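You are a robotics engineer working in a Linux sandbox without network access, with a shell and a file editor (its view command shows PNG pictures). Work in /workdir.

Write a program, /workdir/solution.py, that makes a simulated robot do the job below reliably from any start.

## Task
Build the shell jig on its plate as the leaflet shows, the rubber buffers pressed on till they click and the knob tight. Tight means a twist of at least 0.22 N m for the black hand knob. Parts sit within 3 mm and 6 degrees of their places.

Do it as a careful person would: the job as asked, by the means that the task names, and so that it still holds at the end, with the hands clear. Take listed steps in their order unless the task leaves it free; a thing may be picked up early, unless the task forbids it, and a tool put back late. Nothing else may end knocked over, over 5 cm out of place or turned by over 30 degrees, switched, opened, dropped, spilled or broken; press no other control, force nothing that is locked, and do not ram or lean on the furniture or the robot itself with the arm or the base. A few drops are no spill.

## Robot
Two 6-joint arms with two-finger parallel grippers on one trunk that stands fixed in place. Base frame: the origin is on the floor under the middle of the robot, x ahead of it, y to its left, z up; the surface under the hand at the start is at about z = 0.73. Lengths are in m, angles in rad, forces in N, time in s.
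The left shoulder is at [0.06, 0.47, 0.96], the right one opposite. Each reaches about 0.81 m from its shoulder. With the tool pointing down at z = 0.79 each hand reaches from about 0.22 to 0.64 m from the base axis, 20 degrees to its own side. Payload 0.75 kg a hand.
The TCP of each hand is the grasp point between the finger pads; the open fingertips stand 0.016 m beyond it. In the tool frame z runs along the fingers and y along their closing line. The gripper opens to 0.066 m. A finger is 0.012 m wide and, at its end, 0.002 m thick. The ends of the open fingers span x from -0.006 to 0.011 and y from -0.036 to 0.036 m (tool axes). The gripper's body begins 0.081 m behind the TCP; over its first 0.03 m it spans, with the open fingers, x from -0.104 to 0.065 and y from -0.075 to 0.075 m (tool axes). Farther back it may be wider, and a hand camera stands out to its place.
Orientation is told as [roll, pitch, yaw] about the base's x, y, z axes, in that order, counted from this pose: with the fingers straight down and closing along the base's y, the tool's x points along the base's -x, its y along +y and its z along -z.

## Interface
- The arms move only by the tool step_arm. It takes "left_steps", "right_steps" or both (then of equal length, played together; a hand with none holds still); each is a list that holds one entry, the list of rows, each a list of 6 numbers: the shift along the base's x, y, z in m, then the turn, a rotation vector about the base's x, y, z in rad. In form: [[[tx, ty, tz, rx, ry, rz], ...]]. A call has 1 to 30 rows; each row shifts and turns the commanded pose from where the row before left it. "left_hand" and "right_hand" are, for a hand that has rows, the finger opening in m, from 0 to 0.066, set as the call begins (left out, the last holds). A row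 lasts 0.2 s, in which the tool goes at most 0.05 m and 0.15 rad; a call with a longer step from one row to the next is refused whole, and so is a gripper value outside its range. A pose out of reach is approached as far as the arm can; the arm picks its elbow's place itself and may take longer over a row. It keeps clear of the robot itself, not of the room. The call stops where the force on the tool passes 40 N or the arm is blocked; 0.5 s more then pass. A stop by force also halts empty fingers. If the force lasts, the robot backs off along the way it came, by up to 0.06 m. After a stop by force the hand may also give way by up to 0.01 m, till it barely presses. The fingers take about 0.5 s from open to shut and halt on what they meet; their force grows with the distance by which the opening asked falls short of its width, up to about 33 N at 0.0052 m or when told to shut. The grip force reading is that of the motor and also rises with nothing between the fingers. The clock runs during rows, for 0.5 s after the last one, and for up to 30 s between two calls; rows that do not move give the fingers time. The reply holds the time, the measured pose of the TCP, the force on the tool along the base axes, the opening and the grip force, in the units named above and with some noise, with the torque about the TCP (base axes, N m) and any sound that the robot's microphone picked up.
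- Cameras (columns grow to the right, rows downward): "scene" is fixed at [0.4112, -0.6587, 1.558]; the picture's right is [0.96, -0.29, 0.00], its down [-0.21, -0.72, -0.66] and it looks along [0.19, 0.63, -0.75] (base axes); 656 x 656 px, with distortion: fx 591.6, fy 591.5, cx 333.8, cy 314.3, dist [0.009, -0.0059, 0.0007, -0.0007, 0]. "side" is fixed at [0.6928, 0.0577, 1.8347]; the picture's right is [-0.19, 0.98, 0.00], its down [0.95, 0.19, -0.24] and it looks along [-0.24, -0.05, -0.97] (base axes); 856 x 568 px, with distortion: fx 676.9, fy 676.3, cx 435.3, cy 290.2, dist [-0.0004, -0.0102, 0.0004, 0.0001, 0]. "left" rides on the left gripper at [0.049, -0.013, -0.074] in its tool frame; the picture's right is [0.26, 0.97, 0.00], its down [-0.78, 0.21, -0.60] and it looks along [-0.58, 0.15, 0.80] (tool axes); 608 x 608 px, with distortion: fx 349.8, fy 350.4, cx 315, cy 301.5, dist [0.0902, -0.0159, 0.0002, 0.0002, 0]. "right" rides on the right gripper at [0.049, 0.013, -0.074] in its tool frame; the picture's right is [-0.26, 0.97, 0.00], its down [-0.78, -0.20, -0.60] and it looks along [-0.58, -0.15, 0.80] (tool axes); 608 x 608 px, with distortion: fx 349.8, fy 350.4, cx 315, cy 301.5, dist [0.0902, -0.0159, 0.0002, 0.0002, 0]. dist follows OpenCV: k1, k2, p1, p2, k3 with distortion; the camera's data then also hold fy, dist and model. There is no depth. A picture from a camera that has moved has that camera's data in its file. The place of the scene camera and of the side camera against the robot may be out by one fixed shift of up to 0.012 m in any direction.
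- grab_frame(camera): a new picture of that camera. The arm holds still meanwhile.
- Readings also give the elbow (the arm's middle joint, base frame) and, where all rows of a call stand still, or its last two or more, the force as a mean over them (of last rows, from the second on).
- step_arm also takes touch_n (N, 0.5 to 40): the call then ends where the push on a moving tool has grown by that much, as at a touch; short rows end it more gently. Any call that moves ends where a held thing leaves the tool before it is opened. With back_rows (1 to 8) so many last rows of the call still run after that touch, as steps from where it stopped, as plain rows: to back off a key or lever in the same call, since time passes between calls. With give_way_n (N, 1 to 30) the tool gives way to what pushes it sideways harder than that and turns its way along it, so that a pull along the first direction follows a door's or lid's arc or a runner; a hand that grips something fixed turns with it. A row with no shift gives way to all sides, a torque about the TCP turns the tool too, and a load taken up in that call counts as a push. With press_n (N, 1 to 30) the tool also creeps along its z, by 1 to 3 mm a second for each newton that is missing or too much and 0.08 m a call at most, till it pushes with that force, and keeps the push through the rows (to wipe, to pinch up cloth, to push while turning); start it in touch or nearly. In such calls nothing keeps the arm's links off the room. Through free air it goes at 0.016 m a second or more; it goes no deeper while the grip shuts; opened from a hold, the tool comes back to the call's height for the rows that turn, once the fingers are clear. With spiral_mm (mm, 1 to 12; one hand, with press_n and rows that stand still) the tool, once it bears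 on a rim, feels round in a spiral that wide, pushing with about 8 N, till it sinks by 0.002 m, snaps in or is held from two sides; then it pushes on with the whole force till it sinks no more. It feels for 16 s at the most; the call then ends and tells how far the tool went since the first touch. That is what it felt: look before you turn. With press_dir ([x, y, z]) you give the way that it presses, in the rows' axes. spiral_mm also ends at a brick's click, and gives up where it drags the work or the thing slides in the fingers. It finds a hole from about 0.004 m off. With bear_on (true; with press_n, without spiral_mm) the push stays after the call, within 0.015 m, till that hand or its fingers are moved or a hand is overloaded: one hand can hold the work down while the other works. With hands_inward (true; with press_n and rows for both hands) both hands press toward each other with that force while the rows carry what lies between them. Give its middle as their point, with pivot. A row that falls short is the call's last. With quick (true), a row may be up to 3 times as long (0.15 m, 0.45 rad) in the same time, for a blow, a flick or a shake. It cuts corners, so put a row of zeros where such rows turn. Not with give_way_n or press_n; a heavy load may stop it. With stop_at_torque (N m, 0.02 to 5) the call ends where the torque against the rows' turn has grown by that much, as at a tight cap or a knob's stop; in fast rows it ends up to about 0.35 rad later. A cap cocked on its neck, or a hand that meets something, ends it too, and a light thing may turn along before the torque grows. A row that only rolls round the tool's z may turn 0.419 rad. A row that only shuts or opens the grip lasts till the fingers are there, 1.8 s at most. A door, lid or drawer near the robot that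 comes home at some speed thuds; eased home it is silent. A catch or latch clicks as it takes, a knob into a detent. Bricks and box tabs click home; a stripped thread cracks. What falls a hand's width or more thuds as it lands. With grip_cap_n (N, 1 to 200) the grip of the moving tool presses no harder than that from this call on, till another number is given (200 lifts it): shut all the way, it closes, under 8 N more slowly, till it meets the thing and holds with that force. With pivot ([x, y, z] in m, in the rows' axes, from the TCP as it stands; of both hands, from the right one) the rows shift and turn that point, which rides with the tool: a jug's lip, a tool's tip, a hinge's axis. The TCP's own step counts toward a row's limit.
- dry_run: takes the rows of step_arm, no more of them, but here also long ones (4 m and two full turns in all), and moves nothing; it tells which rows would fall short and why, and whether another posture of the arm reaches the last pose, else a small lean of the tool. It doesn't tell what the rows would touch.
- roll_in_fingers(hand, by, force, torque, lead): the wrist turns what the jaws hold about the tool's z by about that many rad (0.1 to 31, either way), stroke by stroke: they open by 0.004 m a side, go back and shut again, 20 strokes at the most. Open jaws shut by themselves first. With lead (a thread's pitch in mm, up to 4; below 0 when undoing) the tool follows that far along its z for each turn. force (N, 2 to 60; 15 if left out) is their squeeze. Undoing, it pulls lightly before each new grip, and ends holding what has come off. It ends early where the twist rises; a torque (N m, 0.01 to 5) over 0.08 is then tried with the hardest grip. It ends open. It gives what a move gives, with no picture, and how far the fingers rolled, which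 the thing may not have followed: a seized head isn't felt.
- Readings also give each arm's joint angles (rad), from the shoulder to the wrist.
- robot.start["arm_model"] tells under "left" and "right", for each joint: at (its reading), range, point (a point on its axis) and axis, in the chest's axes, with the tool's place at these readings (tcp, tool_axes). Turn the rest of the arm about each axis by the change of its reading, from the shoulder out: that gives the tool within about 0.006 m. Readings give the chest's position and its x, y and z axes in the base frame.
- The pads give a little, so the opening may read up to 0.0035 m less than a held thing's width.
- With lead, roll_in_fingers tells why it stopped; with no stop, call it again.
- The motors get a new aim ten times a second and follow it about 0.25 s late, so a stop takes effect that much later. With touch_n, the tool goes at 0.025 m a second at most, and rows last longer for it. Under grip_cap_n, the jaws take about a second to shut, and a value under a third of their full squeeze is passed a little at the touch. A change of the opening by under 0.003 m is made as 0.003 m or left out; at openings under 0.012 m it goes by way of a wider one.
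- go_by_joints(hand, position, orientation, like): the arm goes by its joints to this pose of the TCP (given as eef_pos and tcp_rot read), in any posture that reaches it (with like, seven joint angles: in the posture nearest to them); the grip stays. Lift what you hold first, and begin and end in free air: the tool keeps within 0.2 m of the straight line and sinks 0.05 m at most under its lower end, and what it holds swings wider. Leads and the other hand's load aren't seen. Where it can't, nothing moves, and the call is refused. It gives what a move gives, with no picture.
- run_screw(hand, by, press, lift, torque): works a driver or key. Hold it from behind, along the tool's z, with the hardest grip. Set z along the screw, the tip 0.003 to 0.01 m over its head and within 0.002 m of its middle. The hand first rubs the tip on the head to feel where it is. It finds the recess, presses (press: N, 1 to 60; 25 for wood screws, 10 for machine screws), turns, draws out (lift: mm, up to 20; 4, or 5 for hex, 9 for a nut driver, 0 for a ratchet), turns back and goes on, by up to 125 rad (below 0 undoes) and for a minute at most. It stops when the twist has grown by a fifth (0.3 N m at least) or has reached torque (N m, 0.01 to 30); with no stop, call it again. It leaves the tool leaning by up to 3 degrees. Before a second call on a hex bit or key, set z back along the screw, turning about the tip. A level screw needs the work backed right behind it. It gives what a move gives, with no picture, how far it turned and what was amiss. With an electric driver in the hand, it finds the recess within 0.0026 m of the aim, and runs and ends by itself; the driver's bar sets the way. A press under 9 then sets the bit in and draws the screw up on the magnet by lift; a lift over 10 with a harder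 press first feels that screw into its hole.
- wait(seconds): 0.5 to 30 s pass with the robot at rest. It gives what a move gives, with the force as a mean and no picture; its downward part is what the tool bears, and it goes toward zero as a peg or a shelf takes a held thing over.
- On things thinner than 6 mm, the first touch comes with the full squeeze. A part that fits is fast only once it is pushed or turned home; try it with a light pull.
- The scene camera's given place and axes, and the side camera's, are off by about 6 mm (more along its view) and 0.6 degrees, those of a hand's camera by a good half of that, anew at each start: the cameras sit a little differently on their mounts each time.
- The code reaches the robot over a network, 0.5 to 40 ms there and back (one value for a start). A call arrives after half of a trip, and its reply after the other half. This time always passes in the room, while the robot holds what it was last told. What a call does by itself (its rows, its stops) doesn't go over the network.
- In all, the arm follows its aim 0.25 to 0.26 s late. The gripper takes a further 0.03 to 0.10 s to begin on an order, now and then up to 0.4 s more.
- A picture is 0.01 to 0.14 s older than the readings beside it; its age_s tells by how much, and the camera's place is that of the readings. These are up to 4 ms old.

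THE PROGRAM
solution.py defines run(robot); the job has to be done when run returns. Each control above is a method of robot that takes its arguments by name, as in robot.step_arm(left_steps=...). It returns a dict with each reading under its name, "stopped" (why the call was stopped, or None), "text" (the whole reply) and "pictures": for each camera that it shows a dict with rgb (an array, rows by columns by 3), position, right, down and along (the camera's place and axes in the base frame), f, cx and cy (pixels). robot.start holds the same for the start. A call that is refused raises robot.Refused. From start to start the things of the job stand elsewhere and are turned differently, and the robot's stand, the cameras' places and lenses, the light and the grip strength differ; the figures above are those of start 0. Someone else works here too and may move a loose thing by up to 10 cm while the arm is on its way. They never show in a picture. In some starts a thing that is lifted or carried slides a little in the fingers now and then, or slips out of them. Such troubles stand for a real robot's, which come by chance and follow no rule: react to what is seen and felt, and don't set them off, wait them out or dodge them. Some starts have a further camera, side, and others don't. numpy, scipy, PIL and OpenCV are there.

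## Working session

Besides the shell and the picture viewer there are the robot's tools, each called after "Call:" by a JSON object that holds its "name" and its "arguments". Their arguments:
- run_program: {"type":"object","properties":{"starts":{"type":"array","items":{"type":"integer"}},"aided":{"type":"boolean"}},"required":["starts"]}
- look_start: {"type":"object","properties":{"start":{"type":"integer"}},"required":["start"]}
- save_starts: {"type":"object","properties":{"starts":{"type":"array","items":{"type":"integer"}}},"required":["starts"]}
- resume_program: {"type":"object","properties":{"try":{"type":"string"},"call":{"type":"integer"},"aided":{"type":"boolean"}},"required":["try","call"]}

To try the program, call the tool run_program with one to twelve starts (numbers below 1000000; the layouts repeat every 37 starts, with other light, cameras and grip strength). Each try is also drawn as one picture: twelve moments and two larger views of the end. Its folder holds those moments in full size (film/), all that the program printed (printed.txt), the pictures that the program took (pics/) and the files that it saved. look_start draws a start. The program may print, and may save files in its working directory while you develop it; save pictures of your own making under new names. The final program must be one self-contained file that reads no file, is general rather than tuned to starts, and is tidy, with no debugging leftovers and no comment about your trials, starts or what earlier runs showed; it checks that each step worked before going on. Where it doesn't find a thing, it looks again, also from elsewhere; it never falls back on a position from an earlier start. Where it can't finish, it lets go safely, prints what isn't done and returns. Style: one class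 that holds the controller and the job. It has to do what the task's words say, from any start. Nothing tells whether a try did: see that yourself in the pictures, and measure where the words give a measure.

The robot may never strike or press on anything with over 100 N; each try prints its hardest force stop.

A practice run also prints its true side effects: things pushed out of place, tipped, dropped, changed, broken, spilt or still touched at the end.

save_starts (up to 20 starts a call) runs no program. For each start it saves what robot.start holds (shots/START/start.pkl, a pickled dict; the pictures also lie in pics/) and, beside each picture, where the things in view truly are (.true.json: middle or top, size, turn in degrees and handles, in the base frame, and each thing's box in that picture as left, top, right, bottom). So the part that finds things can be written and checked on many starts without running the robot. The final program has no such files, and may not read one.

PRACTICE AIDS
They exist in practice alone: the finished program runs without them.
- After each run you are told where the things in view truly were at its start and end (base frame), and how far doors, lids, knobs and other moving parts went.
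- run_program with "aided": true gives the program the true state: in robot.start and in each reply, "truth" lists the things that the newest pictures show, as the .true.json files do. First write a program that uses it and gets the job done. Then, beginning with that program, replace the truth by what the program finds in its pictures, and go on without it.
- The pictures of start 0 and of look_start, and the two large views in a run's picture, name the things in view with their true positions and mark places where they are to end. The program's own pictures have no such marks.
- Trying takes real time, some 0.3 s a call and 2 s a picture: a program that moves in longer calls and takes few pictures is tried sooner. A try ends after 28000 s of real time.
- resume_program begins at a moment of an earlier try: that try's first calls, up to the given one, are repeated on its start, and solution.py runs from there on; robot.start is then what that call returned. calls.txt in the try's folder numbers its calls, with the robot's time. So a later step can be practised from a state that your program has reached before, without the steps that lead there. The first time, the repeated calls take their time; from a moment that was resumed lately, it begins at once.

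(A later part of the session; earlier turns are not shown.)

View /workdir/runs/037_start418/film.png

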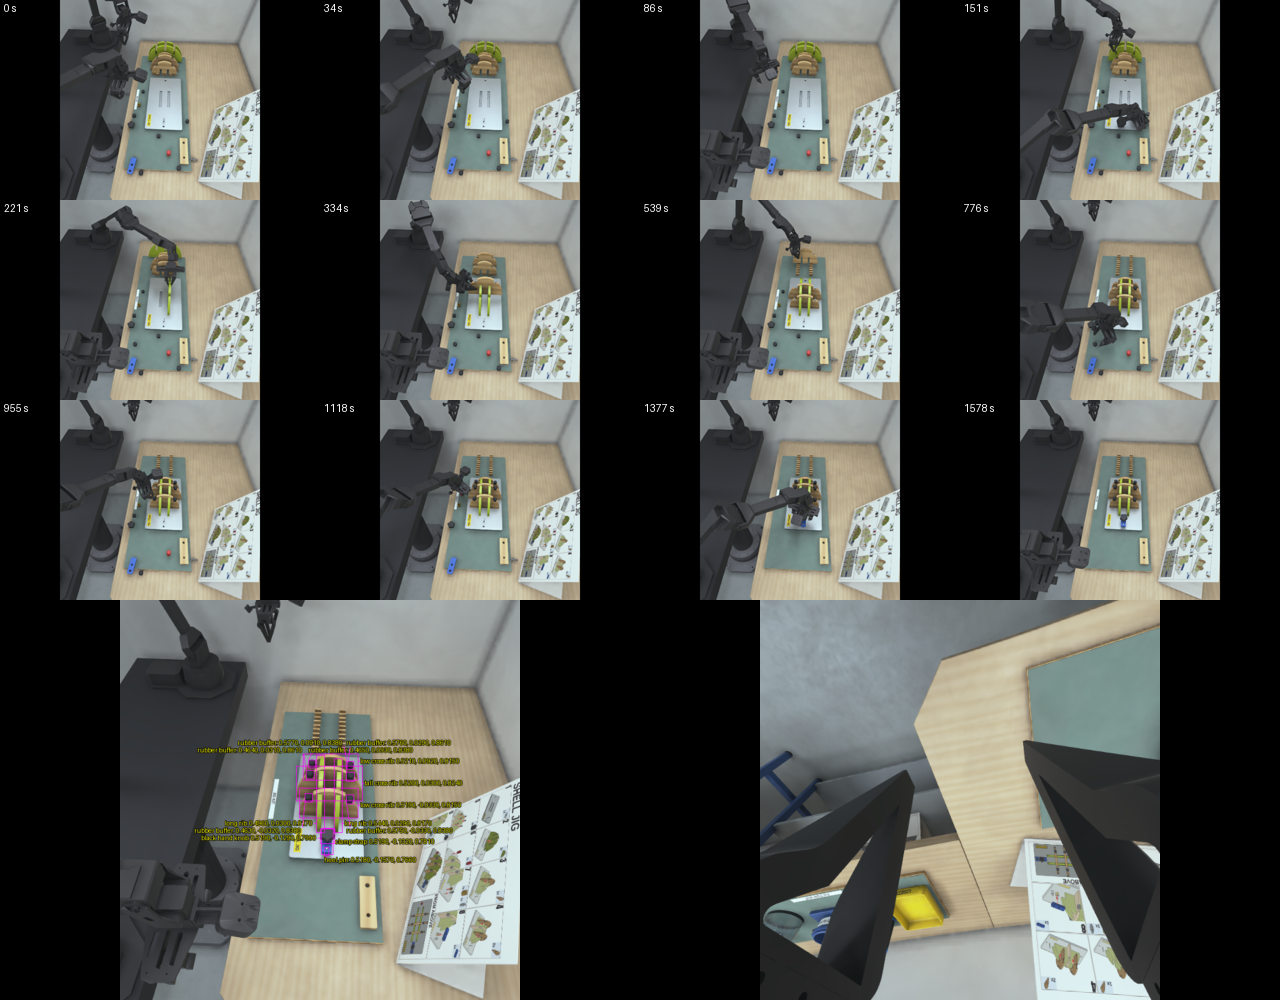

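View /workdir/runs/037_start405/film.png

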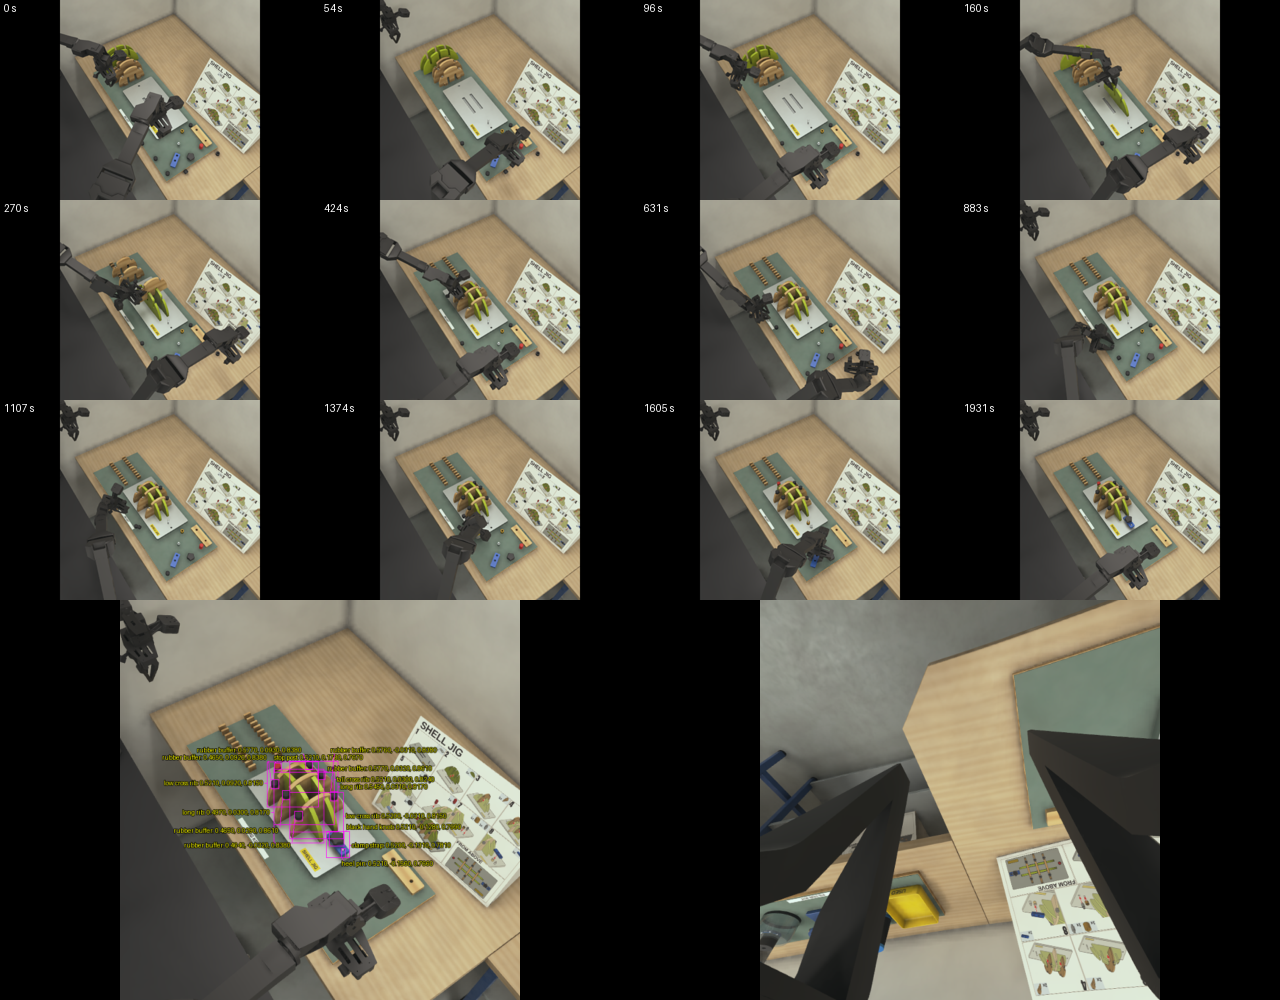

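```bash
cd /workdir && cmp solution.py runs/037_start418/solution.py && echo same; grep -v -E "s (step_arm|grab_frame|dry_run|wait)$" runs/037_start418/calls.txt | head -20; ls runs/037_start418/pics | wc -l; ls runs/037_start405/pics | wc -l; grep -n -E "did not stay where|does not come to its place|was stopped|no longer where" solution.py; grep -n -E "open\(|imread|imwrite|np\.load|pickle|truth" solution.py | head
```

```text
same
1 3.5 s go_by_joints
2 5.2 s go_by_joints
161 397.0 s go_by_joints
179 433.2 s go_by_joints
180 433.9 s go_by_joints
210
256
982:                raise RuntimeError('the %s arm was stopped: %s' % (arm.side, stopped))
1029:        raise RuntimeError('the %s hand does not come to its place' % arm.side)
1659:            raise RuntimeError('the %s is no longer where it was' % part.kind)
1904:            raise RuntimeError('the %s did not stay where it was put' % part.kind)
```

```bash
cd /workdir && sed -n 1885,1910p solution.py; grep -n -B22 -A6 "knob is tight" solution.py | tail -n 70; sed -n 150,185p runs/037_start418/calls.txt | tr '\n' ';'; echo; ls runs/037_start418/pics | grep png | tr '\n' ' ' | cut -c1-1500
```

```text
    # ------------------------------------------------------------ the job
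    def prepare(self):
        """Find how the cameras sit, where the board is, how the arms err and where the small parts lie."""
        for arm in self.arms:
            self.find_mount(arm)
        for arm in self.arms:
            self.command(arm, self.park_pose(arm))
        first = self.robot.start['pictures']
        self.find_board([make_view(first[camera]) for camera in CAMERAS if camera in first] + [self.picture('scene')])
        for arm in self.arms:
            self.persist(self.calibrate, arm, tries=3)

    def set_down(self, hold, stop):
        """Put the held part down at a stop, and see how it has come to lie."""
        part = hold.arm.held
        self.put(hold, stop.entries, stop.points)
        self.release(hold.arm, hold.opening)
        part.T, part.rests = shifted(hold.T, (part.T - hold.T)[:3, 3] * (1, 1, 0)), not len(stop.entries)
        if not self.follow(self.look(hold.arm), part, FOLLOWING_SPREAD[part.rests], GUESS_SPREAD[part.rests]):
            raise RuntimeError('the %s did not stay where it was put' % part.kind)

    def carry(self, part, goals):
        """Take a part, by way of as many stops on the mat as it needs, till it is held as one of the goals asks."""
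        goals = [(goal, self.holds_at(part, goal)) for goal in goals]
        for _ in range(5):
            take, place, hold = self.next_move(part, goals)
2064-                return step(*arguments)
2065-            except Exception as trouble:
2066-                print('Trouble:', trouble)
2067-                self.recover()
2068-                if not left:
2069-                    raise
2070-
2071-    def build(self):
2072-        """Do the job in the leaflet's order, take the hands away and tell what, if anything, is not done."""
2073-        try:
2074-            self.prepare()
2075-            self.persist(self.seek, list(LOOKS), None, 2)
2076-            with suppress(RuntimeError):
2077-                self.persist(self.clear_site)
2078-            for place in self.places:
2079-                self.persist(self.fill, place)
2080-        except Exception as trouble:
2081-            print('Gave up:', trouble)
2082-        for arm in self.arms:
2083-            with suppress(RuntimeError, self.robot.Refused):
2084-                self.park(arm)
2085-        left = [place.kind for place in self.places if not place.done]
2086:        print('Not done: ' + ', '.join(left) if left else 'The jig is built and its knob is tight.')
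2087-
2088-
2089-def run(robot):
2090-    JigBuilder(robot).build()
150 377.9 s step_arm;151 380.3 s step_arm;152 382.3 s step_arm;153 384.0 s step_arm;154 385.8 s step_arm;155 385.8 s grab_frame;156 388.8 s step_arm;157 390.7 s step_arm;158 392.5 s step_arm;159 394.2 s step_arm;160 396.2 s step_arm;161 397.0 s go_by_joints;162 401.4 s step_arm;163 408.2 s step_arm;164 410.0 s step_arm;165 410.0 s grab_frame;166 413.1 s step_arm;167 415.2 s step_arm;168 417.6 s step_arm;169 419.3 s step_arm;170 420.5 s step_arm;171 422.0 s step_arm;172 424.0 s step_arm;173 425.5 s step_arm;174 427.1 s step_arm;175 428.2 s step_arm;176 429.7 s step_arm;177 431.7 s step_arm;178 431.7 s grab_frame;179 433.2 s go_by_joints;180 433.9 s go_by_joints;181 440.8 s step_arm;182 441.8 s step_arm;183 443.3 s step_arm;184 443.4 s grab_frame;185 458.5 s step_arm;
000_left.png 000_right.png 000_scene.png 000_side.png 004_scene.png 007_left.png 009_left.png 012_left.png 018_right.png 020_right.png 023_right.png 026_right.png 029_right.png 031_right.png 034_right.png 037_right.png 040_right.png 045_left.png 047_left.png 050_left.png 053_left.png 056_left.png 058_right.png 061_right.png 063_right.png 068_right.png 077_right.png 087_right.png 091_left.png 102_left.png 114_left.png 117_left.png 125_left.png 141_left.png 145_left.png 152_left.png 159_left.png 171_left.png 174_left.png 181_left.png 188_left.png 199_left.png 213_left.png 219_left.png 223_left.png 232_left.png 240_left.png 252_left.png 255_left.png 262_left.png 268_left.png 282_left.png 286_right.png 290_right.png 297_right.png 305_right.png 309_right.png 323_left.png 327_left.png 334_left.png 343_left.png 346_left.png 359_right.png 363_right.png 370_right.png 378_right.png 384_left.png 391_left.png 400_left.png 404_left.png 415_right.png 418_right.png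 427_right.png 436_right.png 452_right.png 456_left.png 463_left.png 479_right.png 482_right.png 489_right.png 504_right.png 507_right.png 514_right.png 523_right.png 526_left.png 532_left.png 543_left.png 548_right.png 551_right.png 557_right.png 566_right.png 569_right.png 572_right.png 579_right.png 587_right.png 591_right.png 594_right.png 600_right.png 610_right.png 614_right.png 617_right.png 623_right.png 633_right.png 636_right.png 742_right.png 
```

```bash
cd /workdir && python3 -c "
import glob,cv2,numpy as np,os
fs=sorted(glob.glob('runs/037_start418/pics/*_left.png'))[9:]
t=[]
for f in fs:
    im=cv2.resize(cv2.imread(f),(228,228),interpolation=cv2.INTER_AREA)
    cv2.putText(im,os.path.basename(f)[:3],(4,18),0,0.6,(0,255,255),2); t.append(im)
while len(t)%7: t.append(np.zeros_like(t[0]))
cv2.imwrite('/tmp/sheet418.png',np.vstack([np.hstack(t[i:i+7]) for i in range(0,len(t),7)]))
print(len(fs))"
```

```text
38
```

View /tmp/sheet418.png

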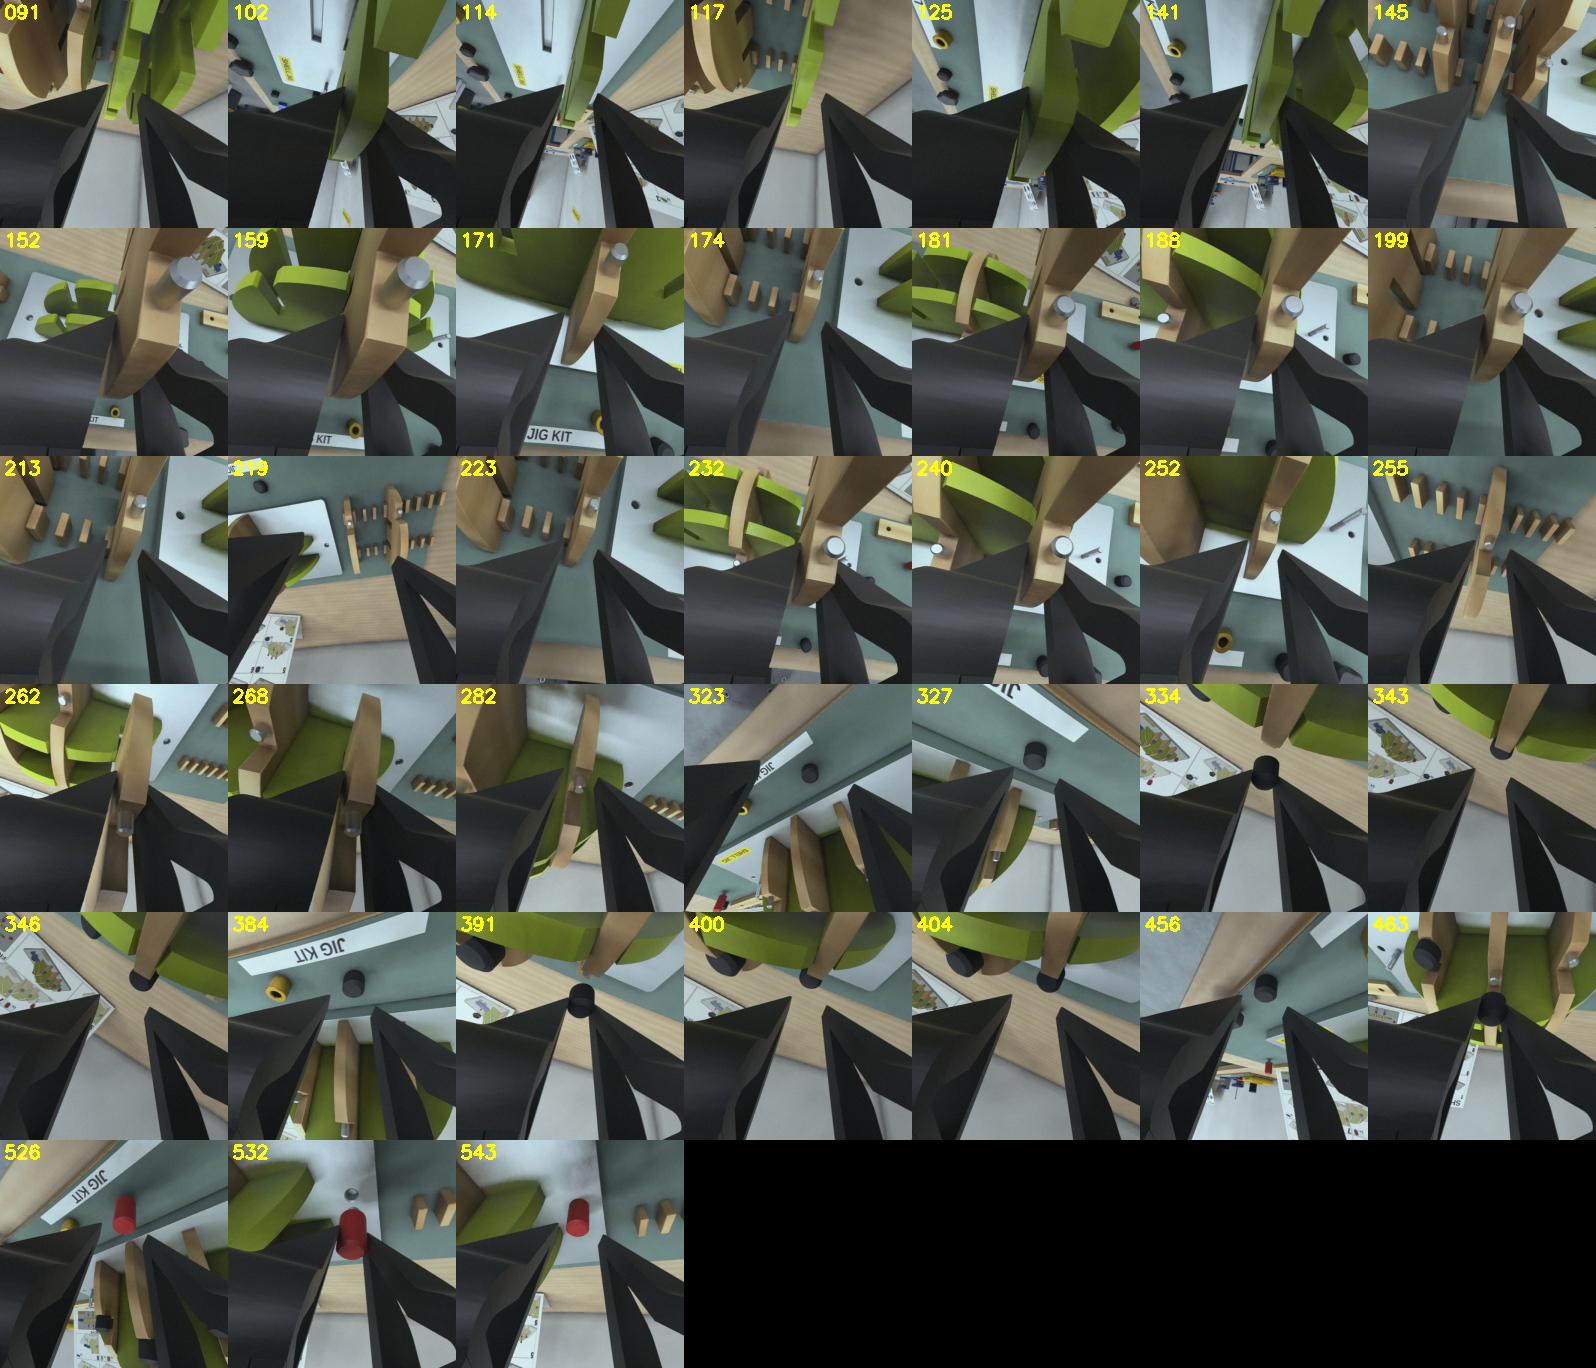

